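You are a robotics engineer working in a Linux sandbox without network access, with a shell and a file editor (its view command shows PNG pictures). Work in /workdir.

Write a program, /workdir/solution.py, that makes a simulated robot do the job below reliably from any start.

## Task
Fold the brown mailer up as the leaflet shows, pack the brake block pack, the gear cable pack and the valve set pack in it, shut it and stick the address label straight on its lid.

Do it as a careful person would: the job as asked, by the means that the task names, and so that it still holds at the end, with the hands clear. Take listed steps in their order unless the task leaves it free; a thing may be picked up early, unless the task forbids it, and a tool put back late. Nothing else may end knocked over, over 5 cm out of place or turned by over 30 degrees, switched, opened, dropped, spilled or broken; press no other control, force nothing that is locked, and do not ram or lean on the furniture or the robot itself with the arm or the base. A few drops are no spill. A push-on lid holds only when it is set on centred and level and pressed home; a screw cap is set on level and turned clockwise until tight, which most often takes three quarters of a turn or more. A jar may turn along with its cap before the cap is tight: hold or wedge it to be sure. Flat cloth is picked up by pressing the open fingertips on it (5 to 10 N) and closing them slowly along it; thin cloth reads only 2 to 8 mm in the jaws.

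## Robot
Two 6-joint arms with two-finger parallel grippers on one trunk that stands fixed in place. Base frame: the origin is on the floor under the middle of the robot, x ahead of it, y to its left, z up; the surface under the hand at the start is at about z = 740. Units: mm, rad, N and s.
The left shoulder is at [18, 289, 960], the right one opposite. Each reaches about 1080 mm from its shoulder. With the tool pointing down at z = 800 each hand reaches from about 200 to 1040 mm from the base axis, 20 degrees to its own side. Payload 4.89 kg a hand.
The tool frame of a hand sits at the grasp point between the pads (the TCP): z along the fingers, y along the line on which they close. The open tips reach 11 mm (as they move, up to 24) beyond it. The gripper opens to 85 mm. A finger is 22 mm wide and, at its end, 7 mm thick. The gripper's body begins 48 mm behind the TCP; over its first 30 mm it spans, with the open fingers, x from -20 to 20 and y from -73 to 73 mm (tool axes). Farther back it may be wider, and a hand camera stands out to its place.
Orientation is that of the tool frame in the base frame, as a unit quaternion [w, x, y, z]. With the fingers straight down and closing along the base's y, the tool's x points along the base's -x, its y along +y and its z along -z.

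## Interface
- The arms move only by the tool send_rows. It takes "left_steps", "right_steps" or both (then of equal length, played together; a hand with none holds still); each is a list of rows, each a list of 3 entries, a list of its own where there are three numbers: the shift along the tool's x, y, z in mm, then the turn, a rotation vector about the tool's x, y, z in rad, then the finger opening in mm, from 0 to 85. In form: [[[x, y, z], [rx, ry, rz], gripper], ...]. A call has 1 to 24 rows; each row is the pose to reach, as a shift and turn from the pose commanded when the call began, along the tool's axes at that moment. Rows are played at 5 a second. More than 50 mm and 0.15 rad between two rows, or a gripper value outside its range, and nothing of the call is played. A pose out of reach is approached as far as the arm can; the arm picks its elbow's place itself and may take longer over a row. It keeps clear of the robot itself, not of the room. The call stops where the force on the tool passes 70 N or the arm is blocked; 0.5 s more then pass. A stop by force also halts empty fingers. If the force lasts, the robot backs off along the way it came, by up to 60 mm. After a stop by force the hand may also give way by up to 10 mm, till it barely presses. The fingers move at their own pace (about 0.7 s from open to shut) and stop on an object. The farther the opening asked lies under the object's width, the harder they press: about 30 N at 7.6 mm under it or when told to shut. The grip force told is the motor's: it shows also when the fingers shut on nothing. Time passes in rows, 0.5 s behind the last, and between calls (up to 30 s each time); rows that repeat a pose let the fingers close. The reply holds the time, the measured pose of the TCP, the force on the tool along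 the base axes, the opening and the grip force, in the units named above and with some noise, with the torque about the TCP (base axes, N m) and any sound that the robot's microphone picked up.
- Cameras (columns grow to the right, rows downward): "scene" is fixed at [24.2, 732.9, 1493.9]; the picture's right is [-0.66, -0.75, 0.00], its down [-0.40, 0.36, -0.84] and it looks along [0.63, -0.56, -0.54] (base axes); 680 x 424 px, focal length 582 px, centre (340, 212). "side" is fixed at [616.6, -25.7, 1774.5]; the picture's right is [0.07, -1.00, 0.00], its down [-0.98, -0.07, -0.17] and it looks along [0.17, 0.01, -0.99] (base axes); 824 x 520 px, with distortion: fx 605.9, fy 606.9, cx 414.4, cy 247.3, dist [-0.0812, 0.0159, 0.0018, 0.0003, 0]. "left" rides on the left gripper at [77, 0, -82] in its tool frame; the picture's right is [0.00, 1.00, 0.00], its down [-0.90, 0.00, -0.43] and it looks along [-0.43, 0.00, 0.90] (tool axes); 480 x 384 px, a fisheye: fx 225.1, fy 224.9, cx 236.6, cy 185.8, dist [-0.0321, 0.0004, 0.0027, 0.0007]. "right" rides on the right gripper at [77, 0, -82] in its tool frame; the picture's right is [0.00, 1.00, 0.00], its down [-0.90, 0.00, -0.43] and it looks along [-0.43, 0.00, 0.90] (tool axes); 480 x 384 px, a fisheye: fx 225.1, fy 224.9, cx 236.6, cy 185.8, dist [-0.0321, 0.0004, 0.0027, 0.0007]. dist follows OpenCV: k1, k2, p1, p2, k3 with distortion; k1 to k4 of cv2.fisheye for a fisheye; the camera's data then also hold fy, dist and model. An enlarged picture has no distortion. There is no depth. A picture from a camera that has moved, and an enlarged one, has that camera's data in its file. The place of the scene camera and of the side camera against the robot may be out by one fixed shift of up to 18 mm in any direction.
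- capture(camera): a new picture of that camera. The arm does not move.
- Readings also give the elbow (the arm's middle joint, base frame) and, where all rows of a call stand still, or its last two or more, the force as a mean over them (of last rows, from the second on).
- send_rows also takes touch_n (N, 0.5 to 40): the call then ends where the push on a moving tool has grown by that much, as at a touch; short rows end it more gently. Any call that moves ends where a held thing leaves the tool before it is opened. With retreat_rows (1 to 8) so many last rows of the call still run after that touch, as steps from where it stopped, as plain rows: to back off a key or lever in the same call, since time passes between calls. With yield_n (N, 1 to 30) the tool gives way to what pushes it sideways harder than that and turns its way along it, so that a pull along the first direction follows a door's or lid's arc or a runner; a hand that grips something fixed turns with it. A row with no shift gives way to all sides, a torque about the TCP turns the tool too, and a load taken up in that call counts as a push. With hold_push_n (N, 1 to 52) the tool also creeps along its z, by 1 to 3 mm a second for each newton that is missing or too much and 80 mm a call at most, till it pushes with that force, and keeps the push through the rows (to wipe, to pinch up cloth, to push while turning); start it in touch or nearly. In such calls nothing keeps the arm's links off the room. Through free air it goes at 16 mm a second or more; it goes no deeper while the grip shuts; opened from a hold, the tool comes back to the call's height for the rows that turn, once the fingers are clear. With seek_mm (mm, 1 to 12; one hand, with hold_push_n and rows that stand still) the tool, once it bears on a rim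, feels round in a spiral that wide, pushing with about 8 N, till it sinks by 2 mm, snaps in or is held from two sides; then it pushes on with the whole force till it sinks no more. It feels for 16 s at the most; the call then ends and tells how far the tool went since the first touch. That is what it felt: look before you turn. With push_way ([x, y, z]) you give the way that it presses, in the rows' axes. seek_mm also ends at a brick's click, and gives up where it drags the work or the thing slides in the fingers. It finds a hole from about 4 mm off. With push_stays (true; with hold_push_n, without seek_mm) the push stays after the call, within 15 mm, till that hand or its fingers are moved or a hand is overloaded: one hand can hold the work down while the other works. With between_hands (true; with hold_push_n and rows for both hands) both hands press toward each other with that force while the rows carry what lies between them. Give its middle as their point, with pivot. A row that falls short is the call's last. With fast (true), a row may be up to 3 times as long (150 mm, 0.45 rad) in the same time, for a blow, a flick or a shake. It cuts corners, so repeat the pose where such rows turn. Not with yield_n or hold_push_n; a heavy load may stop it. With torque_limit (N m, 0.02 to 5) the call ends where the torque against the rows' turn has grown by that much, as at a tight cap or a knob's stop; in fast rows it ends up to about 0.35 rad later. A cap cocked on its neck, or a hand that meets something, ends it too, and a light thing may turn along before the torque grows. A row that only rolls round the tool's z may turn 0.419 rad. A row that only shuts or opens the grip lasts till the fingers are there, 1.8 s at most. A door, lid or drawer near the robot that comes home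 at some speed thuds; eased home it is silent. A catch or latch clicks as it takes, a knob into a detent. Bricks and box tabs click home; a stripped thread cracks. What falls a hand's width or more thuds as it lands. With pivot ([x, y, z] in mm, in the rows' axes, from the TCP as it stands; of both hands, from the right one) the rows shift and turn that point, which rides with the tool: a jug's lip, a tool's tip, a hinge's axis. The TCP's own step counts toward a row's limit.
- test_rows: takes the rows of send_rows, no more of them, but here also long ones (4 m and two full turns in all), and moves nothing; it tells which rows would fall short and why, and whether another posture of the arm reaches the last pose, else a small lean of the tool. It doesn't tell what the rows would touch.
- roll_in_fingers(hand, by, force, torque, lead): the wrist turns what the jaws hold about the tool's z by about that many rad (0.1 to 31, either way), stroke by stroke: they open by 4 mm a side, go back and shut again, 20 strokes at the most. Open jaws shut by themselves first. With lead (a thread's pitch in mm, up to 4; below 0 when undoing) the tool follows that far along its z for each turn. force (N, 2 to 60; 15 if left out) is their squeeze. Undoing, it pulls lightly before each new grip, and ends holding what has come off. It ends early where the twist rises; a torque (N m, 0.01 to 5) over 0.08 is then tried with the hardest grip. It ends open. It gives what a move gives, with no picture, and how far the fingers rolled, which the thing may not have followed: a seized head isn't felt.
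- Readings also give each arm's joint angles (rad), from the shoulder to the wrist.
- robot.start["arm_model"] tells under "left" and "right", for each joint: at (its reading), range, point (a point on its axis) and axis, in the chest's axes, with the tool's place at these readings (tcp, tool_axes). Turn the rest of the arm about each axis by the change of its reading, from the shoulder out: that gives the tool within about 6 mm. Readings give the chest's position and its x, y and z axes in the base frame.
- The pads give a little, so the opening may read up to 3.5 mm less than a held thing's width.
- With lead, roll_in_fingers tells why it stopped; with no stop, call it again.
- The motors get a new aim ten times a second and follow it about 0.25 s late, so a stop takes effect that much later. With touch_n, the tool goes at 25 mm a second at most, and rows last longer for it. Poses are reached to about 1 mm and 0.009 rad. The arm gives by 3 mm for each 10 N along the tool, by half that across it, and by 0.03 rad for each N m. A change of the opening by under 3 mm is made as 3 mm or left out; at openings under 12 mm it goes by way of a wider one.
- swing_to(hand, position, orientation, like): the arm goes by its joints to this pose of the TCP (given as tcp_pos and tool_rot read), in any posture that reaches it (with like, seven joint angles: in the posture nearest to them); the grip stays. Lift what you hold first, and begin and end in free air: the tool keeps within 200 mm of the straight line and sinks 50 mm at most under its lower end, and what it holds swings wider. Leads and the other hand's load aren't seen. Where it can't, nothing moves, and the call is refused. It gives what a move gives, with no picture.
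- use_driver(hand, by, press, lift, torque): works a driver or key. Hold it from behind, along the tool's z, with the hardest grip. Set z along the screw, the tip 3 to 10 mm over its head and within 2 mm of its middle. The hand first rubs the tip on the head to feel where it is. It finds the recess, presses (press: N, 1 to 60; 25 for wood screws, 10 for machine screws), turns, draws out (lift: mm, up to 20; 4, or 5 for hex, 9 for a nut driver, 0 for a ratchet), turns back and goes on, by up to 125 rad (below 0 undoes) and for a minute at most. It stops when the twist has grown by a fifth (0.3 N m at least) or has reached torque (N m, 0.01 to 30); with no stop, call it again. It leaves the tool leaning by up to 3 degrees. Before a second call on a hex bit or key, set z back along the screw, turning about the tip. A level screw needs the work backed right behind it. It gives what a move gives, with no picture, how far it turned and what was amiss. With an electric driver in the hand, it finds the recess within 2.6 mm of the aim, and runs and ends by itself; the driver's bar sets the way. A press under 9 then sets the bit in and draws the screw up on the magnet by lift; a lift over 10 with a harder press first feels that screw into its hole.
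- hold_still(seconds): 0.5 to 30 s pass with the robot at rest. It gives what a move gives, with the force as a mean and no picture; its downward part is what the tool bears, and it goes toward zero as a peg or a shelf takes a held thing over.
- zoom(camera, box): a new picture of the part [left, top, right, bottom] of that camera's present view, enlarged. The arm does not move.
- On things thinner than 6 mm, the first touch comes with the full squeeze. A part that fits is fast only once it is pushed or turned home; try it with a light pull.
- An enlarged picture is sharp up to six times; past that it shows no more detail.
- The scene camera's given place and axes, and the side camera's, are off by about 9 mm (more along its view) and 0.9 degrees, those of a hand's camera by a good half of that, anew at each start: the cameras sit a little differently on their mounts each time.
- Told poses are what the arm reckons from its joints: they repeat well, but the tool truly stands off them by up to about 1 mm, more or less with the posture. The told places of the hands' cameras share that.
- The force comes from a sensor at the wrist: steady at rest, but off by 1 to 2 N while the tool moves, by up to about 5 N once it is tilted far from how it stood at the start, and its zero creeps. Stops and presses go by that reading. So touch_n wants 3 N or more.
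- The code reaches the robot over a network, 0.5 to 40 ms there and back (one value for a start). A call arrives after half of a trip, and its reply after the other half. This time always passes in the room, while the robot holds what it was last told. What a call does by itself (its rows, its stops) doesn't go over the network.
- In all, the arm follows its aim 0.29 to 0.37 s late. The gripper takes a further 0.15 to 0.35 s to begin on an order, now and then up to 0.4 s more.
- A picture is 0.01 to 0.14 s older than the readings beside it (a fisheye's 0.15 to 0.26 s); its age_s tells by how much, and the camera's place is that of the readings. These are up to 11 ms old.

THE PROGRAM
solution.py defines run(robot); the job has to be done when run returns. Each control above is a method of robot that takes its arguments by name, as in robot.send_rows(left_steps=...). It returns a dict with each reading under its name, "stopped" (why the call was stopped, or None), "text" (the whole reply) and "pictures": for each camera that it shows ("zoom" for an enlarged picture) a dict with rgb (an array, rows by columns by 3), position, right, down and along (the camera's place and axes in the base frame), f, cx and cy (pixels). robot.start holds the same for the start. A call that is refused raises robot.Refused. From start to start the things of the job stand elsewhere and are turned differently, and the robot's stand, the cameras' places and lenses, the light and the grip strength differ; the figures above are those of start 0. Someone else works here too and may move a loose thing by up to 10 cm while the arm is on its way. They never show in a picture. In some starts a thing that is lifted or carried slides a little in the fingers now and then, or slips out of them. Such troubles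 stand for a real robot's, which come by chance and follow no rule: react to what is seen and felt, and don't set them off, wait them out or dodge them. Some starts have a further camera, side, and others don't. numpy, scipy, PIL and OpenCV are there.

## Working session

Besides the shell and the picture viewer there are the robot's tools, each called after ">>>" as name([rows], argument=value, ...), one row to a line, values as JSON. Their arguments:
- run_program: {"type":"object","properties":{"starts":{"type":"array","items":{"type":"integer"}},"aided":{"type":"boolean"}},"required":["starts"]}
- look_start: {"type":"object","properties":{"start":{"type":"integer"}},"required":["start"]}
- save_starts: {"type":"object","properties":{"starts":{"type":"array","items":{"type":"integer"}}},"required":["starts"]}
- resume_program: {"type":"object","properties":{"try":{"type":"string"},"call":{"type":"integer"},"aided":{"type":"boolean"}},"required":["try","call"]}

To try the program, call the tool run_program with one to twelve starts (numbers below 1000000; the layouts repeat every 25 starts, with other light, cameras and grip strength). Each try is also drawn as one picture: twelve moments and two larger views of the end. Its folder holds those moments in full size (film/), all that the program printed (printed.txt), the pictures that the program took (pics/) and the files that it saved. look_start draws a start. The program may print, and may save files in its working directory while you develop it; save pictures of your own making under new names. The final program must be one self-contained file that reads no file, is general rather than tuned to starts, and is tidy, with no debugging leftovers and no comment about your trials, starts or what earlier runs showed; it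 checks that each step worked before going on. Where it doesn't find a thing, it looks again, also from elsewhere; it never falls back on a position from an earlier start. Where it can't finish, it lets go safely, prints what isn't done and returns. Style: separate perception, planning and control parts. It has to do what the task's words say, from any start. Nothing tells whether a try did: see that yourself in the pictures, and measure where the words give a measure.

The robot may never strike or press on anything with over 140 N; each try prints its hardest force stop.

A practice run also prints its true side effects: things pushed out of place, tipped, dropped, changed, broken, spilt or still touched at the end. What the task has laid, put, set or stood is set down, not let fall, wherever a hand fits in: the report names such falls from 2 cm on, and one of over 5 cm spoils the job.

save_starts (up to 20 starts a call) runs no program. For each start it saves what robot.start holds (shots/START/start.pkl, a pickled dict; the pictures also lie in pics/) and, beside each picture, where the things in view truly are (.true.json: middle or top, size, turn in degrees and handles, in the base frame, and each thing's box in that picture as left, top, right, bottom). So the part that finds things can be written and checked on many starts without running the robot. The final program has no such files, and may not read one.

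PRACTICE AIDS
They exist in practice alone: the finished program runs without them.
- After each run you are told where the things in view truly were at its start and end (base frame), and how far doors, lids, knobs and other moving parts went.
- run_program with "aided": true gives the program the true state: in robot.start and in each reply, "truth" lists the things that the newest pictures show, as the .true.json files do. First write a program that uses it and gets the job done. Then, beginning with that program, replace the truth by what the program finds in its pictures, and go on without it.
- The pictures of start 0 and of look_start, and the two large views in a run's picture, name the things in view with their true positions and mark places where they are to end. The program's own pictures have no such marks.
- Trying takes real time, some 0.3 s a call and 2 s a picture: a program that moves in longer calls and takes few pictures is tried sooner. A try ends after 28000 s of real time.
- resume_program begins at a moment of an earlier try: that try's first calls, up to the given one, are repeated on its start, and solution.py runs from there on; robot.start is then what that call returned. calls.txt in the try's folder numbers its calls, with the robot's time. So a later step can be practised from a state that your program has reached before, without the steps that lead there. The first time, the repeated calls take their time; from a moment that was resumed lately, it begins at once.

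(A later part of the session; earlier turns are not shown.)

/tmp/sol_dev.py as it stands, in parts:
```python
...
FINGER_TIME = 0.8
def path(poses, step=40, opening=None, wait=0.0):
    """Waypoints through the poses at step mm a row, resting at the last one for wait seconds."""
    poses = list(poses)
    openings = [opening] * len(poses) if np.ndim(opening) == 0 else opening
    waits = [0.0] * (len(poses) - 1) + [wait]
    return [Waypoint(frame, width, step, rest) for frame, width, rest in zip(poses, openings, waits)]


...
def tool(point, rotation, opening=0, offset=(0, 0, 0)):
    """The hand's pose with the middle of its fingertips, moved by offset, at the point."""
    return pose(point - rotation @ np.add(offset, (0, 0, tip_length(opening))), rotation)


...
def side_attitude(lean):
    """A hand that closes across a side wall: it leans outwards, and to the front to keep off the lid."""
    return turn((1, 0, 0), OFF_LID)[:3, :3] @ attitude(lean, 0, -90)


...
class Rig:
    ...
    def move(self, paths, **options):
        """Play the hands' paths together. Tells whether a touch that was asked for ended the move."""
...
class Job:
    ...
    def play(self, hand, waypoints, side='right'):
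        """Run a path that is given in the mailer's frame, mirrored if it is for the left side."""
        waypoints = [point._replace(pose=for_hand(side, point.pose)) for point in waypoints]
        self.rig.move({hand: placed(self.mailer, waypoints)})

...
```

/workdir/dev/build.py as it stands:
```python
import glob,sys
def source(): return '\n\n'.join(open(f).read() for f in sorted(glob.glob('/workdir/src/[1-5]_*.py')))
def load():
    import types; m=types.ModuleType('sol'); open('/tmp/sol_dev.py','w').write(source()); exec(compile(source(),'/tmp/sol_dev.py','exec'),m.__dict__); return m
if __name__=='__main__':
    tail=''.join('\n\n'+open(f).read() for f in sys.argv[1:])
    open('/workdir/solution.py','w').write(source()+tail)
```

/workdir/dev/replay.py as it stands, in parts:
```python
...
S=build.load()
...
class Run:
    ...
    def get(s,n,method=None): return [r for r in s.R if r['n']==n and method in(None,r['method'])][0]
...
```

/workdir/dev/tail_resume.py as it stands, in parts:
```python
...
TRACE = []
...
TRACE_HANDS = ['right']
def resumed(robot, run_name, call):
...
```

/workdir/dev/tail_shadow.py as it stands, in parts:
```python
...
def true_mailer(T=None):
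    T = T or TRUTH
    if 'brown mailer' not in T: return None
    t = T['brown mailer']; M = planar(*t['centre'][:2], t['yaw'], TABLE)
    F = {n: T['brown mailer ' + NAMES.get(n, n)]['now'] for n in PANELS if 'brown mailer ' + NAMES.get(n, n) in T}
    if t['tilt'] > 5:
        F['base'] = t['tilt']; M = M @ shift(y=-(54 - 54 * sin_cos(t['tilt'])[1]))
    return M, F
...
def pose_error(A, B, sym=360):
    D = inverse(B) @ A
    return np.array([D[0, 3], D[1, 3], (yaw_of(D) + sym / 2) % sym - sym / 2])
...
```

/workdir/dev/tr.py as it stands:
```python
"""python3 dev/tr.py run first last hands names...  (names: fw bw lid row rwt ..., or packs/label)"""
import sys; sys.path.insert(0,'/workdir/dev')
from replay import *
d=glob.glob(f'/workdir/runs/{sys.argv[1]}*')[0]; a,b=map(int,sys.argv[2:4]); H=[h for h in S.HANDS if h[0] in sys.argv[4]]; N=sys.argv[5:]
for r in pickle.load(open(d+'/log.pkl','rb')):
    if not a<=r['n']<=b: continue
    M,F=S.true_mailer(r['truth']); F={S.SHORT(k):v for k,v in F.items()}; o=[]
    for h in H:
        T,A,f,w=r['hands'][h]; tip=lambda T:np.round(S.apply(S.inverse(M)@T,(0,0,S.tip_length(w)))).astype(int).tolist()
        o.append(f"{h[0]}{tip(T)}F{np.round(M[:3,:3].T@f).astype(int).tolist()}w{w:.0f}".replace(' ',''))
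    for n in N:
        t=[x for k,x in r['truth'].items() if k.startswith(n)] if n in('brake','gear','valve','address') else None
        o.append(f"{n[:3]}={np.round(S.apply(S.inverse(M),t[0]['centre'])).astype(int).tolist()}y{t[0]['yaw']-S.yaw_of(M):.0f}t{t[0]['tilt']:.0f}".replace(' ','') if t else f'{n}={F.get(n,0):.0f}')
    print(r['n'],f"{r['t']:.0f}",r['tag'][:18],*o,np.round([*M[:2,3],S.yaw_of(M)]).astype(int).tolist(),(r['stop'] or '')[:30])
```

>>> run_program(starts=[52,54,63,64,65,67], aided=true)

```text
start 52: the program ran to its end; ended at 843 s after 367 calls; force stops 0; side effects: none; picture: runs/084_start52/film.png
truly, at the start (base frame, mm): brown mailer middle [797.0, -62.0, 741.0], turned -118.0 degrees; brake block pack middle [892.0, -415.0, 749.0], turned -70.0 degrees; brown mailer inside top [801.0, -64.0, 743.0], turned -118.0 degrees; gear cable pack middle [794.0, -433.0, 748.0], turned -41.0 degrees; valve set pack middle [761.0, -323.0, 748.0], turned -52.0 degrees; address label middle [806.0, 297.0, 800.0], turned -120.0 degrees; brown mailer left front ear middle [777.0, 77.0, 741.0], turned to -0.0 degrees (shut 90.0, open 0.0); brown mailer front wall middle [724.0, -24.0, 741.0], turned to 0.0 degrees (shut 90.0, open 0.0); brown mailer right inner wall middle [710.0, -229.0, 741.0], turned to 0.0 degrees (shut 90.0, open 0.0); brown mailer right wall top middle [725.0, -200.0, 741.0], turned to 0.0 degrees (shut 90.0, open 0.0); brown mailer right front ear middle [672.0, -125.0, 741.0], turned to -0.0 degrees (shut 90.0, open 0.0); label stand middle [834.0, 282.0, 770.0], turned -120.0 degrees; brown mailer right outer wall middle [740.0, -171.0, 741.0], turned to -0.0 degrees (shut 90.0, open 0.0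); brown mailer left outer wall middle [854.0, 47.0, 741.0], turned to -0.0 degrees (shut 90.0, open 0.0); brown mailer left wall top middle [870.0, 76.0, 741.0], turned to 0.0 degrees (shut 90.0, open 0.0)
truly, at the end (base frame, mm): brown mailer middle [653.0, 1.0, 741.0], turned -89.0 degrees; brake block pack middle [658.0, 48.0, 752.0], turned 2.0 degrees; brown mailer inside top [657.0, 1.0, 743.0], turned -89.0 degrees; gear cable pack middle [659.0, -46.0, 751.0], turned 1.0 degrees; valve set pack middle [660.0, 5.0, 751.0], turned 2.0 degrees; address label middle [654.0, -17.0, 800.0], turned -88.0 degrees; brown mailer left wall top middle [651.0, 91.0, 800.0], turned to 91.1 degrees (shut 90.0, open 0.0); brown mailer right wall top middle [655.0, -89.0, 800.0], turned to 92.8 degrees (shut 90.0, open 0.0); brown mailer left outer wall middle [651.0, 94.0, 771.0], turned to 89.5 degrees (shut 90.0, open 0.0); brown mailer right front ear middle [624.0, -90.0, 770.0], turned to 89.5 degrees (shut 90.0, open 0.0); brown mailer right outer wall middle [655.0, -93.0, 771.0], turned to 89.5 degrees (shut 90.0, open 0.0); brown mailer left front ear middle [620.0, 90.0, 770.0], turned to 89.5 degrees (shut 90.0, open 0.0); brown mailer right lid wing middle [656.0, -81.0, 777.0], turned to 89.2 degrees (shut 90.0, open 0.0); brown mailer left lid wing middle [652.0, 82.0, 777.0], turned to 91.4 degrees (shut 90.0, open 0.0); brown mailer left inner wall middle [651.0, 87.0, 771.0], turned to 88.2 degrees (shut 90.0, open 0.0); brown mailer right inner wall middle [655.0, -85.0, 771.0], turned to 86.5 degrees (shut 90.0, open 0.0)
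truly, parts that move: brown mailer left front ear turns from 90 (shut) to 0 (open) degrees: -0 at the start, -77.5 to 156.5 on the way, 89.5 at the end; brown mailer front wall turns from 90 (shut) to 0 (open) degrees: 0 at the start, 0 to 160.8 on the way, 89.3 at the end; brown mailer right inner wall turns from 90 (shut) to 0 (open) degrees: 0 at the start, 0 to 100.8 on the way, 86.5 at the end; brown mailer right wall top turns from 90 (shut) to 0 (open) degrees: 0 at the start, 0 to 98.6 on the way, 92.8 at the end; brown mailer right front ear turns from 90 (shut) to 0 (open) degrees: -0 at the start, -77.5 to 156.9 on the way, 89.5 at the end; brown mailer right outer wall turns from 90 (shut) to 0 (open) degrees: -0 at the start, -0 to 90.4 on the way, 89.5 at the end; brown mailer left outer wall turns from 90 (shut) to 0 (open) degrees: -0 at the start, -0 to 90.4 on the way, 89.5 at the end; brown mailer left wall top turns from 90 (shut) to 0 (open) degrees: 0 at the start, -0.8 to 99.5 on the way, 91.1 at the end
[0] find the; [42] bring the; [70] fold front; [98] fold back; [128] fold the; [160] fold side; [231] put packs; [292] fold the; [332] shut the; [347] stick label; The mailer is folded, packed, shut and labelled.
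[367] t=843 end

start 54: the program ran to its end; ended at 909 s after 408 calls; force stops 0; side effects: none; picture: runs/084_start54/film.png
truly, at the start (base frame, mm): brown mailer middle [861.0, 43.0, 741.0], turned 68.0 degrees; brake block pack middle [702.0, -214.0, 749.0], turned 14.0 degrees; brown mailer inside top [858.0, 44.0, 743.0], turned 68.0 degrees; gear cable pack middle [959.0, -191.0, 748.0], turned 10.0 degrees; valve set pack middle [895.0, -363.0, 748.0], turned -85.0 degrees; address label middle [885.0, 369.0, 800.0], turned -71.0 degrees; brown mailer right lid wing middle [747.0, 201.0, 741.0], turned to 0.0 degrees (shut 90.0, open 0.0); brown mailer tuck flap middle [636.0, 135.0, 741.0], turned to -0.0 degrees (shut 90.0, open 0.0); brown mailer right back ear middle [828.0, 179.0, 741.0], turned to 0.0 degrees (shut 90.0, open 0.0); brown mailer lid middle [708.0, 105.0, 741.0], turned to -0.0 degrees (shut 90.0, open 0.0); label stand middle [915.0, 379.0, 770.0], turned -71.0 degrees; brown mailer back wall middle [784.0, 74.0, 741.0], turned to -0.0 degrees (shut 90.0, open 0.0); brown mailer right inner wall middle [932.0, 217.0, 741.0], turned to 0.0 degrees (shut 90.0, open 0.0); brown mailer right wall top middle [920.0, 187.0, 741.0], turned to 0.0 degrees (shut 90.0, open 0.0); brown mailer right outer wall middle [908.0, 157.0, 741.0], turned to -0.0 degrees (shut 90.0, open 0.0); brown mailer left lid wing middle [669.0, 9.0, 741.0], turned to 0.0 degrees (shut 90.0, open 0.0)
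truly, at the end (base frame, mm): brown mailer middle [701.0, 61.0, 741.0], turned -92.0 degrees; brake block pack middle [710.0, 107.0, 752.0], turned -2.0 degrees; brown mailer inside top [705.0, 61.0, 743.0], turned -92.0 degrees; gear cable pack middle [707.0, 16.0, 751.0], turned -1.0 degrees; valve set pack middle [710.0, 64.0, 751.0], turned 179.0 degrees; address label middle [699.0, 43.0, 801.0], turned -91.0 degrees; brown mailer left wall top middle [704.0, 151.0, 801.0], turned to 82.8 degrees (shut 90.0, open 0.0); brown mailer right wall top middle [699.0, -29.0, 800.0], turned to 91.5 degrees (shut 90.0, open 0.0); brown mailer left front ear middle [673.0, 152.0, 770.0], turned to 89.5 degrees (shut 90.0, open 0.0); brown mailer left outer wall middle [704.0, 155.0, 771.0], turned to 89.6 degrees (shut 90.0, open 0.0); brown mailer right outer wall middle [699.0, -32.0, 771.0], turned to 89.5 degrees (shut 90.0, open 0.0); brown mailer right front ear middle [668.0, -28.0, 770.0], turned to 89.5 degrees (shut 90.0, open 0.0); brown mailer left inner wall middle [704.0, 148.0, 772.0], turned to 96.4 degrees (shut 90.0, open 0.0); brown mailer right lid wing middle [700.0, -21.0, 777.0], turned to 89.0 degrees (shut 90.0, open 0.0); brown mailer left lid wing middle [704.0, 143.0, 777.0], turned to 91.2 degrees (shut 90.0, open 0.0); brown mailer right inner wall middle [699.0, -25.0, 771.0], turned to 87.8 degrees (shut 90.0, open 0.0)
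truly, parts that move: brown mailer right lid wing turns from 90 (shut) to 0 (open) degrees: 0 at the start, 0 to 155 on the way, 89 at the end; brown mailer tuck flap turns from 90 (shut) to 0 (open) degrees: -0 at the start, -0.6 to 115.3 on the way, 88.1 at the end; brown mailer right back ear turns from 90 (shut) to 0 (open) degrees: 0 at the start, -20.3 to 148.9 on the way, 89.5 at the end; brown mailer lid turns from 90 (shut) to 0 (open) degrees: -0 at the start, -2.4 to 91.5 on the way, 91.5 at the end; brown mailer back wall turns from 90 (shut) to 0 (open) degrees: -0 at the start, -0 to 146.9 on the way, 91 at the end; brown mailer right inner wall turns from 90 (shut) to 0 (open) degrees: 0 at the start, 0 to 98.1 on the way, 87.8 at the end; brown mailer right wall top turns from 90 (shut) to 0 (open) degrees: 0 at the start, 0 to 99.1 on the way, 91.5 at the end; brown mailer right outer wall turns from 90 (shut) to 0 (open) degrees: -0 at the start, -0 to 90.4 on the way, 89.5 at the end
[0] find the; [36] bring the; [107] fold front; [136] fold back; [166] fold the; [198] fold side; [269] put packs; [333] fold the; [373] shut the; [388] stick label; The mailer is folded, packed, shut and labelled.
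[408] t=909 end

start 63: the program ran to its end; ended at 891 s after 397 calls; force stops 1, the hardest at 70 N; side effects: none; picture: runs/084_start63/film.png
truly, at the start (base frame, mm): brown mailer middle [682.0, 117.0, 741.0], turned -87.0 degrees; brake block pack middle [671.0, -225.0, 749.0], turned 115.0 degrees; brown mailer inside top [686.0, 117.0, 743.0], turned -87.0 degrees; gear cable pack middle [762.0, -349.0, 748.0], turned -130.0 degrees; valve set pack middle [811.0, -87.0, 748.0], turned 10.0 degrees; address label middle [875.0, 415.0, 800.0], turned -82.0 degrees; brown mailer left inner wall middle [671.0, 305.0, 741.0], turned to 0.0 degrees (shut 90.0, open 0.0); brown mailer left wall top middle [673.0, 272.0, 741.0], turned to 0.0 degrees (shut 90.0, open 0.0); brown mailer left outer wall middle [675.0, 240.0, 741.0], turned to -0.0 degrees (shut 90.0, open 0.0); brown mailer left front ear middle [593.0, 226.0, 741.0], turned to -0.0 degrees (shut 90.0, open 0.0); brown mailer left back ear middle [757.0, 235.0, 741.0], turned to 0.0 degrees (shut 90.0, open 0.0); brown mailer left lid wing middle [842.0, 230.0, 741.0], turned to 0.0 degrees (shut 90.0, open 0.0); brown mailer front wall middle [599.0, 112.0, 741.0], turned to -0.0 degrees (shut 90.0, open 0.0); brown mailer back wall middle [765.0, 122.0, 741.0], turned to -0.0 degrees (shut 90.0, open 0.0); label stand middle [906.0, 420.0, 770.0], turned -82.0 degrees; brown mailer right inner wall middle [692.0, -71.0, 741.0], turned to 0.0 degrees (shut 90.0, open 0.0)
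truly, at the end (base frame, mm): brown mailer middle [652.0, 61.0, 741.0], turned -91.0 degrees; brake block pack middle [661.0, 108.0, 752.0], turned 179.0 degrees; brown mailer inside top [656.0, 61.0, 743.0], turned -91.0 degrees; gear cable pack middle [658.0, 16.0, 751.0], turned 179.0 degrees; valve set pack middle [659.0, 64.0, 751.0], turned -1.0 degrees; address label middle [652.0, 44.0, 800.0], turned -91.0 degrees; brown mailer right wall top middle [651.0, -29.0, 801.0], turned to 85.0 degrees (shut 90.0, open 0.0); brown mailer left wall top middle [653.0, 151.0, 801.0], turned to 81.6 degrees (shut 90.0, open 0.0); brown mailer right outer wall middle [651.0, -32.0, 771.0], turned to 89.5 degrees (shut 90.0, open 0.0); brown mailer right front ear middle [621.0, -29.0, 770.0], turned to 89.5 degrees (shut 90.0, open 0.0); brown mailer left outer wall middle [653.0, 155.0, 771.0], turned to 89.6 degrees (shut 90.0, open 0.0); brown mailer left front ear middle [623.0, 152.0, 770.0], turned to 89.5 degrees (shut 90.0, open 0.0); brown mailer right lid wing middle [652.0, -21.0, 777.0], turned to 89.2 degrees (shut 90.0, open 0.0); brown mailer right inner wall middle [651.0, -25.0, 772.0], turned to 94.3 degrees (shut 90.0, open 0.0); brown mailer left inner wall middle [653.0, 148.0, 773.0], turned to 97.7 degrees (shut 90.0, open 0.0); brown mailer left lid wing middle [654.0, 143.0, 777.0], turned to 91.6 degrees (shut 90.0, open 0.0)
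truly, parts that move: brown mailer left inner wall turns from 90 (shut) to 0 (open) degrees: 0 at the start, 0 to 105.9 on the way, 97.7 at the end; brown mailer left wall top turns from 90 (shut) to 0 (open) degrees: 0 at the start, -0.7 to 99.6 on the way, 81.6 at the end; brown mailer left outer wall turns from 90 (shut) to 0 (open) degrees: -0 at the start, -0 to 90.4 on the way, 89.6 at the end; brown mailer left front ear turns from 90 (shut) to 0 (open) degrees: -0 at the start, -75.4 to 155.8 on the way, 89.5 at the end; brown mailer left back ear turns from 90 (shut) to 0 (open) degrees: 0 at the start, -20.6 to 147.9 on the way, 89.5 at the end; brown mailer left lid wing turns from 90 (shut) to 0 (open) degrees: 0 at the start, 0 to 159.3 on the way, 91.6 at the end; brown mailer front wall turns from 90 (shut) to 0 (open) degrees: -0 at the start, -0 to 160.2 on the way, 89.3 at the end; brown mailer back wall turns from 90 (shut) to 0 (open) degrees: -0 at the start, -0 to 147 on the way, 91 at the end
[0] find the; [36] bring the; [76] fold front;   [97] STOP stopped in row 24 (left hand): the force on the tool passed its limit at 70 N (the reading
Starting a step over: stopped in row 24 (left hand): the force on the tool passed its limit at 70 N (the readings are from after the stop); the commanded pose is now the measured one
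  [102] BAD mailer  (-0.0 0.3 0.1) fw=49/70 | true fw=70 lfe=-1 rfe=-1 
[130] fold back; [160] fold the; [192] fold side; [262] put packs; [322] fold the; [362] shut the; [377] stick label; The mailer is folded, packed, shut and labelled.
[397] t=891 end

start 64: the program ran to its end; ended at 826 s after 348 calls; force stops 0; side effects: none; picture: runs/084_start64/film.png
truly, at the start (base frame, mm): brown mailer middle [720.0, -96.0, 741.0], turned -100.0 degrees; brake block pack middle [905.0, -358.0, 749.0], turned 39.0 degrees; brown mailer inside top [724.0, -96.0, 743.0], turned -100.0 degrees; gear cable pack middle [952.0, -487.0, 748.0], turned 58.0 degrees; valve set pack middle [734.0, -411.0, 748.0], turned 91.0 degrees; address label middle [898.0, 200.0, 800.0], turned -115.0 degrees; brown mailer left front ear middle [659.0, 31.0, 741.0], turned to -0.0 degrees (shut 90.0, open 0.0); brown mailer front wall middle [638.0, -81.0, 741.0], turned to 0.0 degrees (shut 90.0, open 0.0); brown mailer left wall top middle [747.0, 58.0, 741.0], turned to 0.0 degrees (shut 90.0, open 0.0); brown mailer left outer wall middle [742.0, 26.0, 741.0], turned to -0.0 degrees (shut 90.0, open 0.0); brown mailer left inner wall middle [753.0, 90.0, 741.0], turned to 0.0 degrees (shut 90.0, open 0.0); brown mailer right inner wall middle [687.0, -281.0, 741.0], turned to 0.0 degrees (shut 90.0, open 0.0); brown mailer right wall top middle [692.0, -249.0, 741.0], turned to 0.0 degrees (shut 90.0, open 0.0); brown mailer right outer wall middle [698.0, -217.0, 741.0], turned to -0.0 degrees (shut 90.0, open 0.0); brown mailer left back ear middle [821.0, 2.0, 741.0], turned to 0.0 degrees (shut 90.0, open 0.0); brown mailer right front ear middle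 [619.0, -193.0, 741.0], turned to -0.0 degrees (shut 90.0, open 0.0)
truly, at the end (base frame, mm): brown mailer middle [652.0, -18.0, 741.0], turned -90.0 degrees; brake block pack middle [656.0, 29.0, 752.0], turned 0.0 degrees; brown mailer inside top [656.0, -18.0, 743.0], turned -90.0 degrees; gear cable pack middle [656.0, -64.0, 751.0], turned 0.0 degrees; valve set pack middle [658.0, -15.0, 751.0], turned 0.0 degrees; address label middle [651.0, -35.0, 800.0], turned -90.0 degrees; brown mailer left wall top middle [652.0, 73.0, 801.0], turned to 85.4 degrees (shut 90.0, open 0.0); brown mailer right wall top middle [652.0, -108.0, 801.0], turned to 87.5 degrees (shut 90.0, open 0.0); brown mailer left outer wall middle [652.0, 76.0, 771.0], turned to 89.5 degrees (shut 90.0, open 0.0); brown mailer right outer wall middle [652.0, -111.0, 771.0], turned to 89.5 degrees (shut 90.0, open 0.0); brown mailer left front ear middle [621.0, 72.0, 770.0], turned to 89.5 degrees (shut 90.0, open 0.0); brown mailer right front ear middle [621.0, -108.0, 770.0], turned to 89.5 degrees (shut 90.0, open 0.0); brown mailer right lid wing middle [653.0, -100.0, 777.0], turned to 89.0 degrees (shut 90.0, open 0.0); brown mailer left lid wing middle [653.0, 64.0, 777.0], turned to 91.0 degrees (shut 90.0, open 0.0); brown mailer left inner wall middle [652.0, 69.0, 772.0], turned to 93.9 degrees (shut 90.0, open 0.0); brown mailer right inner wall middle [652.0, -104.0, 772.0], turned to 91.8 degrees (shut 90.0, open 0.0)
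truly, parts that move: brown mailer left front ear turns from 90 (shut) to 0 (open) degrees: -0 at the start, -76.5 to 155.9 on the way, 89.5 at the end; brown mailer front wall turns from 90 (shut) to 0 (open) degrees: 0 at the start, 0 to 160.5 on the way, 89.3 at the end; brown mailer left wall top turns from 90 (shut) to 0 (open) degrees: 0 at the start, -0.7 to 99.6 on the way, 85.4 at the end; brown mailer left outer wall turns from 90 (shut) to 0 (open) degrees: -0 at the start, -0 to 90.4 on the way, 89.5 at the end; brown mailer left inner wall turns from 90 (shut) to 0 (open) degrees: 0 at the start, 0 to 100.2 on the way, 93.9 at the end; brown mailer right inner wall turns from 90 (shut) to 0 (open) degrees: 0 at the start, 0 to 99.9 on the way, 91.8 at the end; brown mailer right wall top turns from 90 (shut) to 0 (open) degrees: 0 at the start, 0 to 99.2 on the way, 87.5 at the end; brown mailer right outer wall turns from 90 (shut) to 0 (open) degrees: -0 at the start, -0 to 90.4 on the way, 89.5 at the end
[0] find the;   [28] BAD pack  (-6.2 -2.1 -1.7) gear 
[36] bring the; [50] fold front; [78] fold back; [108] fold the; [140] fold side; [210] put packs; [273] fold the; [313] shut the; [328] stick label; The mailer is folded, packed, shut and labelled.
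[348] t=825 end

start 65: the program ran to its end; ended at 852 s after 377 calls; force stops 0; side effects: none; picture: runs/084_start65/film.png
truly, at the start (base frame, mm): brown mailer middle [755.0, -42.0, 741.0], turned -94.0 degrees; brake block pack middle [650.0, -278.0, 749.0], turned -14.0 degrees; brown mailer inside top [759.0, -42.0, 743.0], turned -94.0 degrees; gear cable pack middle [863.0, -274.0, 748.0], turned 5.0 degrees; valve set pack middle [729.0, -391.0, 748.0], turned -80.0 degrees; address label middle [680.0, 295.0, 800.0], turned -69.0 degrees; brown mailer left front ear middle [680.0, 77.0, 741.0], turned to -0.0 degrees (shut 90.0, open 0.0); brown mailer front wall middle [671.0, -37.0, 741.0], turned to 0.0 degrees (shut 90.0, open 0.0); brown mailer right inner wall middle [743.0, -230.0, 741.0], turned to 0.0 degrees (shut 90.0, open 0.0); brown mailer right front ear middle [665.0, -150.0, 741.0], turned to -0.0 degrees (shut 90.0, open 0.0); label stand middle [710.0, 307.0, 770.0], turned -69.0 degrees; brown mailer left wall top middle [764.0, 114.0, 741.0], turned to 0.0 degrees (shut 90.0, open 0.0); brown mailer left inner wall middle [766.0, 146.0, 741.0], turned to 0.0 degrees (shut 90.0, open 0.0); brown mailer left outer wall middle [762.0, 81.0, 741.0], turned to -0.0 degrees (shut 90.0, open 0.0); brown mailer right wall top middle [745.0, -197.0, 741.0], turned to 0.0 degrees (shut 90.0, open 0.0); brown mailer right outer wall middle [747.0, -165.0, 741.0], turned to -0.0 degrees (shut 90.0, open 0.0)
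truly, at the end (base frame, mm): brown mailer middle [650.0, 1.0, 741.0], turned -90.0 degrees; brake block pack middle [655.0, 49.0, 752.0], turned 0.0 degrees; brown mailer inside top [654.0, 1.0, 743.0], turned -90.0 degrees; gear cable pack middle [654.0, -42.0, 751.0], turned 0.0 degrees; valve set pack middle [655.0, 6.0, 751.0], turned -180.0 degrees; address label middle [649.0, -16.0, 800.0], turned -91.0 degrees; brown mailer right wall top middle [650.0, -89.0, 801.0], turned to 86.1 degrees (shut 90.0, open 0.0); brown mailer left wall top middle [650.0, 91.0, 801.0], turned to 81.7 degrees (shut 90.0, open 0.0); label stand middle [710.0, 307.0, 770.0], turned -69.0 degrees; brown mailer right outer wall middle [650.0, -92.0, 771.0], turned to 89.5 degrees (shut 90.0, open 0.0); brown mailer right front ear middle [619.0, -89.0, 770.0], turned to 89.5 degrees (shut 90.0, open 0.0); brown mailer left outer wall middle [650.0, 95.0, 771.0], turned to 89.6 degrees (shut 90.0, open 0.0); brown mailer left front ear middle [620.0, 91.0, 770.0], turned to 89.5 degrees (shut 90.0, open 0.0); brown mailer right lid wing middle [651.0, -81.0, 777.0], turned to 89.0 degrees (shut 90.0, open 0.0); brown mailer right inner wall middle [650.0, -85.0, 772.0], turned to 93.2 degrees (shut 90.0, open 0.0); brown mailer left inner wall middle [650.0, 88.0, 772.0], turned to 97.5 degrees (shut 90.0, open 0.0)
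truly, parts that move: brown mailer left front ear turns from 90 (shut) to 0 (open) degrees: -0 at the start, -76.5 to 155.2 on the way, 89.5 at the end; brown mailer front wall turns from 90 (shut) to 0 (open) degrees: 0 at the start, 0 to 160.5 on the way, 89.3 at the end; brown mailer right inner wall turns from 90 (shut) to 0 (open) degrees: 0 at the start, -0.1 to 102.6 on the way, 93.2 at the end; brown mailer right front ear turns from 90 (shut) to 0 (open) degrees: -0 at the start, -76.5 to 154.8 on the way, 89.5 at the end; brown mailer left wall top turns from 90 (shut) to 0 (open) degrees: 0 at the start, -0.7 to 99.6 on the way, 81.7 at the end; brown mailer left inner wall turns from 90 (shut) to 0 (open) degrees: 0 at the start, 0 to 107.2 on the way, 97.5 at the end; brown mailer left outer wall turns from 90 (shut) to 0 (open) degrees: -0 at the start, -0 to 90.4 on the way, 89.6 at the end; brown mailer right wall top turns from 90 (shut) to 0 (open) degrees: 0 at the start, 0 to 99.1 on the way, 86.1 at the end
[0] find the;   [28] BAD label_on_stand NONE  
[41] bring the; [82] fold front; [110] fold back; [140] fold the; [172] fold side; [241] put packs; [302] fold the; [342] shut the; [357] stick label; The mailer is folded, packed, shut and labelled.
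[377] t=852 end

start 67: the program ran to its end; ended at 837 s after 359 calls; force stops 0; side effects: none; picture: runs/084_start67/film.png
truly, at the start (base frame, mm): brown mailer middle [783.0, 24.0, 741.0], turned -147.0 degrees; brake block pack middle [931.0, -324.0, 749.0], turned -176.0 degrees; brown mailer inside top [785.0, 20.0, 743.0], turned -147.0 degrees; gear cable pack middle [734.0, -380.0, 748.0], turned 166.0 degrees; valve set pack middle [780.0, -265.0, 748.0], turned -53.0 degrees; address label middle [799.0, 341.0, 800.0], turned -109.0 degrees; brown mailer right front ear middle [643.0, 30.0, 741.0], turned to -0.0 degrees (shut 90.0, open 0.0); brown mailer front wall middle [737.0, 93.0, 741.0], turned to 0.0 degrees (shut 90.0, open 0.0); label stand middle [829.0, 331.0, 770.0], turned -109.0 degrees; brown mailer right inner wall middle [626.0, -80.0, 741.0], turned to 0.0 degrees (shut 90.0, open 0.0); brown mailer left front ear middle [832.0, 155.0, 741.0], turned to -0.0 degrees (shut 90.0, open 0.0); brown mailer right outer wall middle [680.0, -44.0, 741.0], turned to -0.0 degrees (shut 90.0, open 0.0); brown mailer right wall top middle [653.0, -62.0, 741.0], turned to 0.0 degrees (shut 90.0, open 0.0); brown mailer right lid wing middle [788.0, -172.0, 741.0], turned to 0.0 degrees (shut 90.0, open 0.0); brown mailer right back ear middle [733.0, -107.0, 741.0], turned to 0.0 degrees (shut 90.0, open 0.0); brown mailer left outer wall middle [885.0, 91.0, 741.0], turned to -0.0 degrees (shut 90.0, open 0.0)
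truly, at the end (base frame, mm): brown mailer middle [650.0, 0.0, 741.0], turned -90.0 degrees; brake block pack middle [658.0, 46.0, 752.0], turned 180.0 degrees; brown mailer inside top [654.0, 0.0, 743.0], turned -90.0 degrees; gear cable pack middle [658.0, -46.0, 751.0], turned 179.0 degrees; valve set pack middle [656.0, 3.0, 751.0], turned 0.0 degrees; address label middle [650.0, -21.0, 800.0], turned -90.0 degrees; brown mailer left wall top middle [651.0, 90.0, 801.0], turned to 84.3 degrees (shut 90.0, open 0.0); brown mailer right wall top middle [650.0, -90.0, 801.0], turned to 86.8 degrees (shut 90.0, open 0.0); brown mailer left outer wall middle [651.0, 93.0, 771.0], turned to 89.6 degrees (shut 90.0, open 0.0); brown mailer left front ear middle [620.0, 90.0, 770.0], turned to 89.5 degrees (shut 90.0, open 0.0); brown mailer right outer wall middle [650.0, -94.0, 771.0], turned to 89.5 degrees (shut 90.0, open 0.0); brown mailer right front ear middle [619.0, -90.0, 770.0], turned to 89.5 degrees (shut 90.0, open 0.0); brown mailer left lid wing middle [652.0, 82.0, 777.0], turned to 90.2 degrees (shut 90.0, open 0.0); brown mailer left inner wall middle [651.0, 86.0, 772.0], turned to 95.0 degrees (shut 90.0, open 0.0); brown mailer right lid wing middle [651.0, -83.0, 777.0], turned to 89.0 degrees (shut 90.0, open 0.0); brown mailer right inner wall middle [650.0, -87.0, 772.0], turned to 92.4 degrees (shut 90.0, open 0.0)
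truly, parts that move: brown mailer right front ear turns from 90 (shut) to 0 (open) degrees: -0 at the start, -75.8 to 155.5 on the way, 89.5 at the end; brown mailer front wall turns from 90 (shut) to 0 (open) degrees: 0 at the start, 0 to 160.3 on the way, 89.3 at the end; brown mailer right inner wall turns from 90 (shut) to 0 (open) degrees: 0 at the start, 0 to 98.8 on the way, 92.4 at the end; brown mailer left front ear turns from 90 (shut) to 0 (open) degrees: -0 at the start, -75.8 to 157 on the way, 89.5 at the end; brown mailer right outer wall turns from 90 (shut) to 0 (open) degrees: -0 at the start, -0 to 90.4 on the way, 89.5 at the end; brown mailer right wall top turns from 90 (shut) to 0 (open) degrees: 0 at the start, -0.1 to 98.9 on the way, 86.8 at the end; brown mailer right lid wing turns from 90 (shut) to 0 (open) degrees: 0 at the start, 0 to 156.8 on the way, 89 at the end; brown mailer right back ear turns from 90 (shut) to 0 (open) degrees: 0 at the start, -21.3 to 147 on the way, 89.5 at the end
[0] find the; [36] bring the; [64] fold front; [91] fold back; [121] fold the; [153] fold side; [224] put packs; [284] fold the; [324] shut the; [339] stick label; The mailer is folded, packed, shut and labelled.
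[359] t=837 end
```

```bash
cd /workdir; export OMP_NUM_THREADS=1; python3 dev/tr.py 084_start63 88 99 rl fw bw lfe rfe| cut -c1-170; python3 - <<'E'
import sys; sys.path.insert(0,'/workdir/dev')
from replay import *
for n in ('63','65','52','64'):
    L=pickle.load(open(f'/workdir/runs/084_start{n}/log.pkl','rb'))
    for side in ('right','left'):
        o=[];last=None
        for r in L:
            M,F=S.true_mailer(r['truth']); v=F.get(side+' wall top',0)
            if F.get(side+' outer wall',0)>85 and v>60 and (last is None or abs(v-last)>.7): o.append(f"{r['n']}{r['tag'][:5]}:{v:.0f}/{F[side+' inner wall']:.0f}"); last=v
        print(n,side,*o)
E
```

```text
90 150 hold/fold_front_wa l[-14,26,80]F[1,-2,0]w0 r[234,-39,190]F[0,-1,1]w0 fw=1 bw=27 lfe=0 rfe=0 [625, 60, -89] 
91 154 feel/hold l[-14,27,10]F[2,-1,0]w0 r[234,-38,190]F[0,-1,1]w0 fw=1 bw=26 lfe=0 rfe=0 [624, 60, -89] stopped in row 10 (left hand):
92 155 bear_down/hold l[-14,27,9]F[3,-6,16]w0 r[234,-39,190]F[0,-1,1]w0 fw=1 bw=26 lfe=0 rfe=0 [624, 60, -89] 
93 156 bear_down/hold l[-14,27,9]F[3,-7,19]w0 r[234,-39,190]F[0,-1,1]w0 fw=1 bw=26 lfe=0 rfe=0 [624, 60, -89] 
96 162 fold_front_wall l[-14,27,10]F[3,-3,22]w0 r[35,-109,15]F[2,-4,-2]w0 fw=25 bw=26 lfe=0 rfe=0 [625, 60, -89] 
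97 168 fold_front_wall l[-14,21,10]F[0,-3,3]w0 r[35,-27,36]F[0,0,4]w0 fw=136 bw=26 lfe=-5 rfe=-5 [632, 60, -87] stopped in row 24 (left hand):
98 170 back_off/fold_fron l[-57,-5,62]F[1,-2,-1]w0 r[30,-81,102]F[0,0,0]w0 fw=70 bw=25 lfe=-1 rfe=-1 [664, 64, -82] 
99 174 go_home/back_off l[-240,-43,189]F[1,-1,-1]w0 r[225,-107,189]F[-1,0,1]w0 fw=70 bw=25 lfe=-1 rfe=-1 [665, 64, -82] 
63 right 224close:76/11 225close:99/36 226close:71/104 227close:81/98 236bear_:83/97 249bear_:84/95 256close:85/94
63 left 254close:68/11 255close:100/36 256close:70/106 257close:81/98 370shut_:82/98
65 right 204close:74/11 205close:99/36 206close:71/103 207close:81/98 216bear_:83/96 229bear_:85/94
65 left 233close:67/12 234close:100/37 235close:70/107 236close:81/98
52 right 192close:72/11 193close:99/39 194close:72/101 195close:81/98 196close:92/87 219bear_:93/86
52 left 223close:73/11 224close:100/38 225close:71/102 226close:81/98 227close:91/88
64 right 172close:70/11 173close:99/38 174close:73/100 175close:81/98 184bear_:84/95 185bear_:85/94 198bear_:87/92
64 left 202close:69/11 203close:100/35 204close:73/100 205close:81/98 206close:85/94
```

```bash
cd /workdir; export OMP_NUM_THREADS=1; cat dev/tail_resume.py; python3 dev/tr.py 084_start63 253 260 l low lwt liw fw bw| cut -c1-170;python3 dev/tr.py 084_start52 224 228 l low lwt liw fw bw| cut -c1-170; python3 - <<'E'
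import sys; sys.path.insert(0,'/workdir/dev')
from replay import *
for d in sorted(glob.glob('/workdir/runs/08[124]*')):
    L=[r for r in pickle.load(open(d+'/log.pkl','rb')) if r['tag'].startswith('fold_front_wall')]
    L=[r for r in L if S.true_mailer(r['truth'])[1].get('front wall',0)>10]
    if not L: continue
    M0=S.true_mailer(L[0]['truth'])[0]
    print(d[-11:],*[f"{S.true_mailer(r['truth'])[1]['front wall']:.0f}:y{S.pose_error(S.true_mailer(r['truth'])[0],M0)[1]:.0f}F{np.round(M0[:3,:3].T@r['hands']['left'][2]).astype(int).tolist()}".replace(' ','') for r in L[1:4]])
E
```

```text
# ---- dev only: rebuild the job's state at a moment of an earlier try
import glob, json
TRACE = []
def trace(job):
    rig = job.rig; M, F = true_mailer()
    tips = ' '.join(f"{h[0]}{np.round(apply(inverse(M) @ rig.measured(h), (0, 0, tip_length(rig.width(h))))).astype(int).tolist()}F{np.round(M[:3, :3].T @ rig.reading[h + '_contact_force']).astype(int).tolist()}w{rig.width(h):.0f}".replace(' ', '') for h in TRACE_HANDS)
    print(f'   {SPY.n}', tips, TRUTH['brown mailer']['centre'][:2], TRUTH['brown mailer']['yaw'], ' '.join(f'{SHORT(n)}={F.get(n, 0):.0f}' for n in TRACE))
TRACE_HANDS = ['right']
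def resumed(robot, run_name, call):
    global SPY
    d = glob.glob(f'/workdir/runs/{run_name}*')[0]; start = int(d.split('start')[-1])
    R = [r for r in pickle.load(open(d + '/record.pkl', 'rb')) if r['n'] <= call]
    TRUTH.update(R[-1]['truth']); RECORD.extend(R)
    SPY = Spy(robot); SPY.n = call
    first = pickle.load(open(f'/workdir/shots/{start % 25}/start.pkl', 'rb'))
    SPY.start = {**first, **SPY.hold_still(seconds=0.5)}
    job = Job(SPY); job.eyes.mounts = R[-1]['mounts']
    for h in HANDS:
        if job.rig.opening[h] < 2: job.rig.opening[h] = 0
    job.mailer, job.folds = true_mailer()
    job.packs = {p: true_thing(p.name) for p in PACKS}; job.label = true_thing('address label')
    e = min((590, 640, 690), key=lambda v: abs(v - json.load(open('/workdir/dev/layouts.json'))[str(start % 25)]['edge'][1]))
    job.room = Room(planar(e, 0, -90, TABLE)); job.rig.table_front = e; job.eyes.wood = table_face(job.room.edge)
    job.station = job.room.station(job.room.along(job.mailer))
    send = job.rig.send
    def traced(*a):
        try: return send(*a)
        finally:
            if TRACE: trace(job)
    job.rig.send = traced
    return job
def finish(job, first):
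    steps = job.steps(); k = [n for n, _ in steps].index(first)
    for n, f in steps[k:]:
        try: f()
        except Trouble as t:
            print('Stopped:', t); break
    print(f'[{SPY.n}] t={SPY.t:.0f} end')
253 562 close l[-150,-2,84]F[1,-1,-2]w17 low=30 lwt=5 liw=4 fw=90 bw=88 [625, 52, -91] 
254 567 close l[-89,-1,64]F[-1,1,2]w44 low=90 lwt=68 liw=11 fw=90 bw=88 [625, 52, -91] 
255 572 close l[-87,-2,37]F[1,-1,3]w45 low=90 lwt=100 liw=36 fw=90 bw=88 [625, 51, -91] 
256 578 close l[-105,-3,21]F[6,0,-2]w45 low=90 lwt=70 liw=106 fw=90 bw=88 [625, 52, -91] 
257 582 close l[-92,0,76]F[0,-1,0]w44 low=90 lwt=81 liw=98 fw=90 bw=88 [625, 53, -90] 
258 587 close/close_side l[-85,-2,110]F[0,0,0]w0 low=90 lwt=81 liw=98 fw=90 bw=89 [625, 53, -91] 
259 591 go_home/close_side l[-236,-34,190]F[1,-1,0]w0 low=90 lwt=81 liw=98 fw=90 bw=89 [624, 50, -90] 
224 524 close l[-86,0,36]F[2,0,3]w44 low=90 lwt=100 liw=38 fw=90 bw=88 [624, -38, -91] 
225 529 close l[-103,-1,20]F[8,0,-4]w45 low=89 lwt=71 liw=102 fw=90 bw=88 [624, -38, -91] 
226 533 close l[-90,0,75]F[1,0,-1]w44 low=90 lwt=81 liw=98 fw=90 bw=88 [624, -37, -91] 
227 538 close/close_side l[-85,-1,110]F[2,0,0]w0 low=90 lwt=91 liw=88 fw=90 bw=89 [624, -38, -91] 
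228 541 go_home/close_side l[-234,-38,190]F[1,1,0]w0 low=90 lwt=91 liw=88 fw=90 bw=89 [623, -40, -91] 
081_start12 143:y1F[1,1,17] 160:y3F[-1,2,17] 92:y3F[-1,1,18]
/081_start5 143:y3F[-1,2,18] 160:y3F[-1,3,17] 92:y3F[-1,2,18]
/081_start9 143:y2F[0,2,22] 160:y2F[0,2,22] 92:y2F[-1,1,22]
082_start25 143:y2F[0,1,19] 160:y2F[0,2,19] 92:y2F[-1,1,20]
082_start28 143:y1F[3,0,16] 160:y2F[2,2,16] 92:y2F[2,0,17]
082_start31 143:y2F[1,5,16] 160:y2F[1,5,16] 92:y2F[1,4,17]
082_start33 144:y1F[1,3,16] 160:y2F[1,5,16] 92:y2F[1,4,17]
082_start35 143:y1F[0,4,16] 161:y1F[0,4,16] 93:y1F[0,3,17]
084_start52 144:y0F[3,4,19] 161:y1F[3,6,18] 93:y1F[2,5,19]
084_start54 143:y2F[-1,1,16] 160:y2F[-1,1,15] 92:y2F[-1,0,16]
084_start63 136:y7F[1,-3,3] 70:y-1F[2,-2,16] 143:y2F[0,-2,16]
084_start64 144:y0F[-1,0,20] 160:y1F[0,2,19] 92:y1F[-1,1,20]
084_start65 143:y2F[0,2,16] 160:y2F[0,2,16] 92:y2F[0,1,17]
084_start67 143:y1F[2,6,18] 160:y1F[1,6,18] 92:y1F[1,5,18]
```

```bash
cd /workdir; cat > /tmp/t.py <<'E'
def run(robot):
    job = resumed(robot, '084_start63', 257); TRACE[:] = ['left wall top', 'left inner wall', 'left outer wall']; TRACE_HANDS[:] = ['left']
    def on_top(x, z): return tool((x, 0, z), side_attitude(0))
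    job.play('left', path([on_top(86, 90)], opening=0, wait=FINGER_TIME) + path([on_top(86, 68)], 10), 'left')
    for x, d in ((85.5, 4), (85.5, 7), (85.5, 9), (85.5, 11), (85.5, 13)):
        job.play('left', path([on_top(x, 62 - d)], 3, wait=0.8), 'left')
    job.play('left', path([on_top(86, 100)]), 'left')
    job.rig.move({'left': path([job.rig.aim['left']], wait=4)})
E
python3 dev/build.py dev/tail_shadow.py dev/tail_resume.py /tmp/t.py
```

```text
(no output)
```

>>> resume_program(try="084_start63", call=257, aided=true)

```text
start 63: the program ran to its end; ended at 600 s after 9 calls; force stops 1, the hardest at 70 N; side effects: order box is still touched; order box right roll is still touched; picture: runs/085_start63/film.png
truly, at the start (base frame, mm): brown mailer middle [682.0, 117.0, 741.0], turned -87.0 degrees; brake block pack middle [671.0, -225.0, 749.0], turned 115.0 degrees; brown mailer inside top [686.0, 117.0, 743.0], turned -87.0 degrees; gear cable pack middle [762.0, -349.0, 748.0], turned -130.0 degrees; valve set pack middle [811.0, -87.0, 748.0], turned 10.0 degrees; address label middle [875.0, 415.0, 800.0], turned -82.0 degrees; brown mailer left inner wall middle [671.0, 305.0, 741.0], turned to 0.0 degrees (shut 90.0, open 0.0); brown mailer left wall top middle [673.0, 272.0, 741.0], turned to 0.0 degrees (shut 90.0, open 0.0); brown mailer left outer wall middle [675.0, 240.0, 741.0], turned to -0.0 degrees (shut 90.0, open 0.0); brown mailer left front ear middle [593.0, 226.0, 741.0], turned to -0.0 degrees (shut 90.0, open 0.0); brown mailer left back ear middle [757.0, 235.0, 741.0], turned to 0.0 degrees (shut 90.0, open 0.0); brown mailer left lid wing middle [842.0, 230.0, 741.0], turned to 0.0 degrees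 (shut 90.0, open 0.0); brown mailer front wall middle [599.0, 112.0, 741.0], turned to -0.0 degrees (shut 90.0, open 0.0); brown mailer back wall middle [765.0, 122.0, 741.0], turned to -0.0 degrees (shut 90.0, open 0.0); label stand middle [906.0, 420.0, 770.0], turned -82.0 degrees; brown mailer right inner wall middle [692.0, -71.0, 741.0], turned to 0.0 degrees (shut 90.0, open 0.0)
truly, at the end (base frame, mm): brown mailer middle [625.0, 52.0, 741.0], turned -91.0 degrees; brake block pack middle [671.0, -285.0, 749.0], turned 115.0 degrees; brown mailer inside top [629.0, 52.0, 743.0], turned -91.0 degrees; gear cable pack middle [762.0, -349.0, 748.0], turned -130.0 degrees; valve set pack middle [811.0, -146.0, 748.0], turned 10.0 degrees; address label middle [875.0, 415.0, 800.0], turned -82.0 degrees; brown mailer right inner wall middle [624.0, -34.0, 772.0], turned to 94.4 degrees (shut 90.0, open 0.0); brown mailer right outer wall middle [624.0, -41.0, 771.0], turned to 89.4 degrees (shut 90.0, open 0.0); brown mailer right front ear middle [594.0, -38.0, 770.0], turned to 89.5 degrees (shut 90.0, open 0.0); brown mailer front wall middle [571.0, 53.0, 771.0], turned to 89.6 degrees (shut 90.0, open 0.0); brown mailer right wall top middle [624.0, -38.0, 801.0], turned to 84.8 degrees (shut 90.0, open 0.0); brown mailer left lid wing middle [682.0, 155.0, 853.0], turned to 0.1 degrees (shut 90.0, open 0.0); brown mailer left wall top middle [626.0, 142.0, 800.0], turned to 92.9 degrees (shut 90.0, open 0.0); brown mailer right back ear middle [655.0, -38.0, 770.0], turned to 89.4 degrees (shut 90.0, open 0.0); brown mailer back wall middle [680.0, 52.0, 771.0], turned to 89.2 degrees (shut 90.0, open 0.0); brown mailer left inner wall middle [626.0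, 139.0, 771.0], turned to 86.4 degrees (shut 90.0, open 0.0)
truly, parts that move: brown mailer left inner wall turns from 90 (shut) to 0 (open) degrees: 0 at the start, 0 to 105.9 on the way, 86.4 at the end; brown mailer left wall top turns from 90 (shut) to 0 (open) degrees: 0 at the start, -0.7 to 99.6 on the way, 92.9 at the end; brown mailer left outer wall turns from 90 (shut) to 0 (open) degrees: -0 at the start, -0 to 90.4 on the way, 90.3 at the end; brown mailer left front ear turns from 90 (shut) to 0 (open) degrees: -0 at the start, -75.4 to 155.8 on the way, 89.8 at the end; brown mailer left back ear turns from 90 (shut) to 0 (open) degrees: 0 at the start, -20.6 to 147.9 on the way, 89.5 at the end; brown mailer left lid wing turns from 90 (shut) to 0 (open) degrees: 0 at the start, 0 to 0.2 on the way, 0.1 at the end; brown mailer front wall turns from 90 (shut) to 0 (open) degrees: -0 at the start, -0 to 160.2 on the way, 89.6 at the end; brown mailer back wall turns from 90 (shut) to 0 (open) degrees: -0 at the start, -0 to 147 on the way, 89.2 at the end
   259 l[-86,-1,68]F[0,0,1]w0 [625.0, 53.0] -90.0 lwt=81 liw=98 low=90
   260 l[-86,-1,63]F[0,-1,11]w0 [625.0, 52.0] -91.0 lwt=82 liw=97 low=90
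   261 l[-86,-1,63]F[-1,-2,14]w0 [625.0, 52.0] -91.0 lwt=89 liw=91 low=90
   262 l[-86,-1,62]F[0,-3,18]w0 [625.0, 52.0] -91.0 lwt=94 liw=87 low=90
   263 l[-85,-1,62]F[0,-3,22]w0 [625.0, 52.0] -91.0 lwt=94 liw=86 low=90
   264 l[-85,-1,62]F[0,-5,27]w0 [625.0, 52.0] -91.0 lwt=94 liw=86 low=90
   265 l[-87,-2,100]F[0,0,0]w0 [625.0, 52.0] -91.0 lwt=93 liw=86 low=90
   266 l[-87,-2,100]F[0,0,0]w0 [625.0, 52.0] -91.0 lwt=93 liw=86 low=90
```

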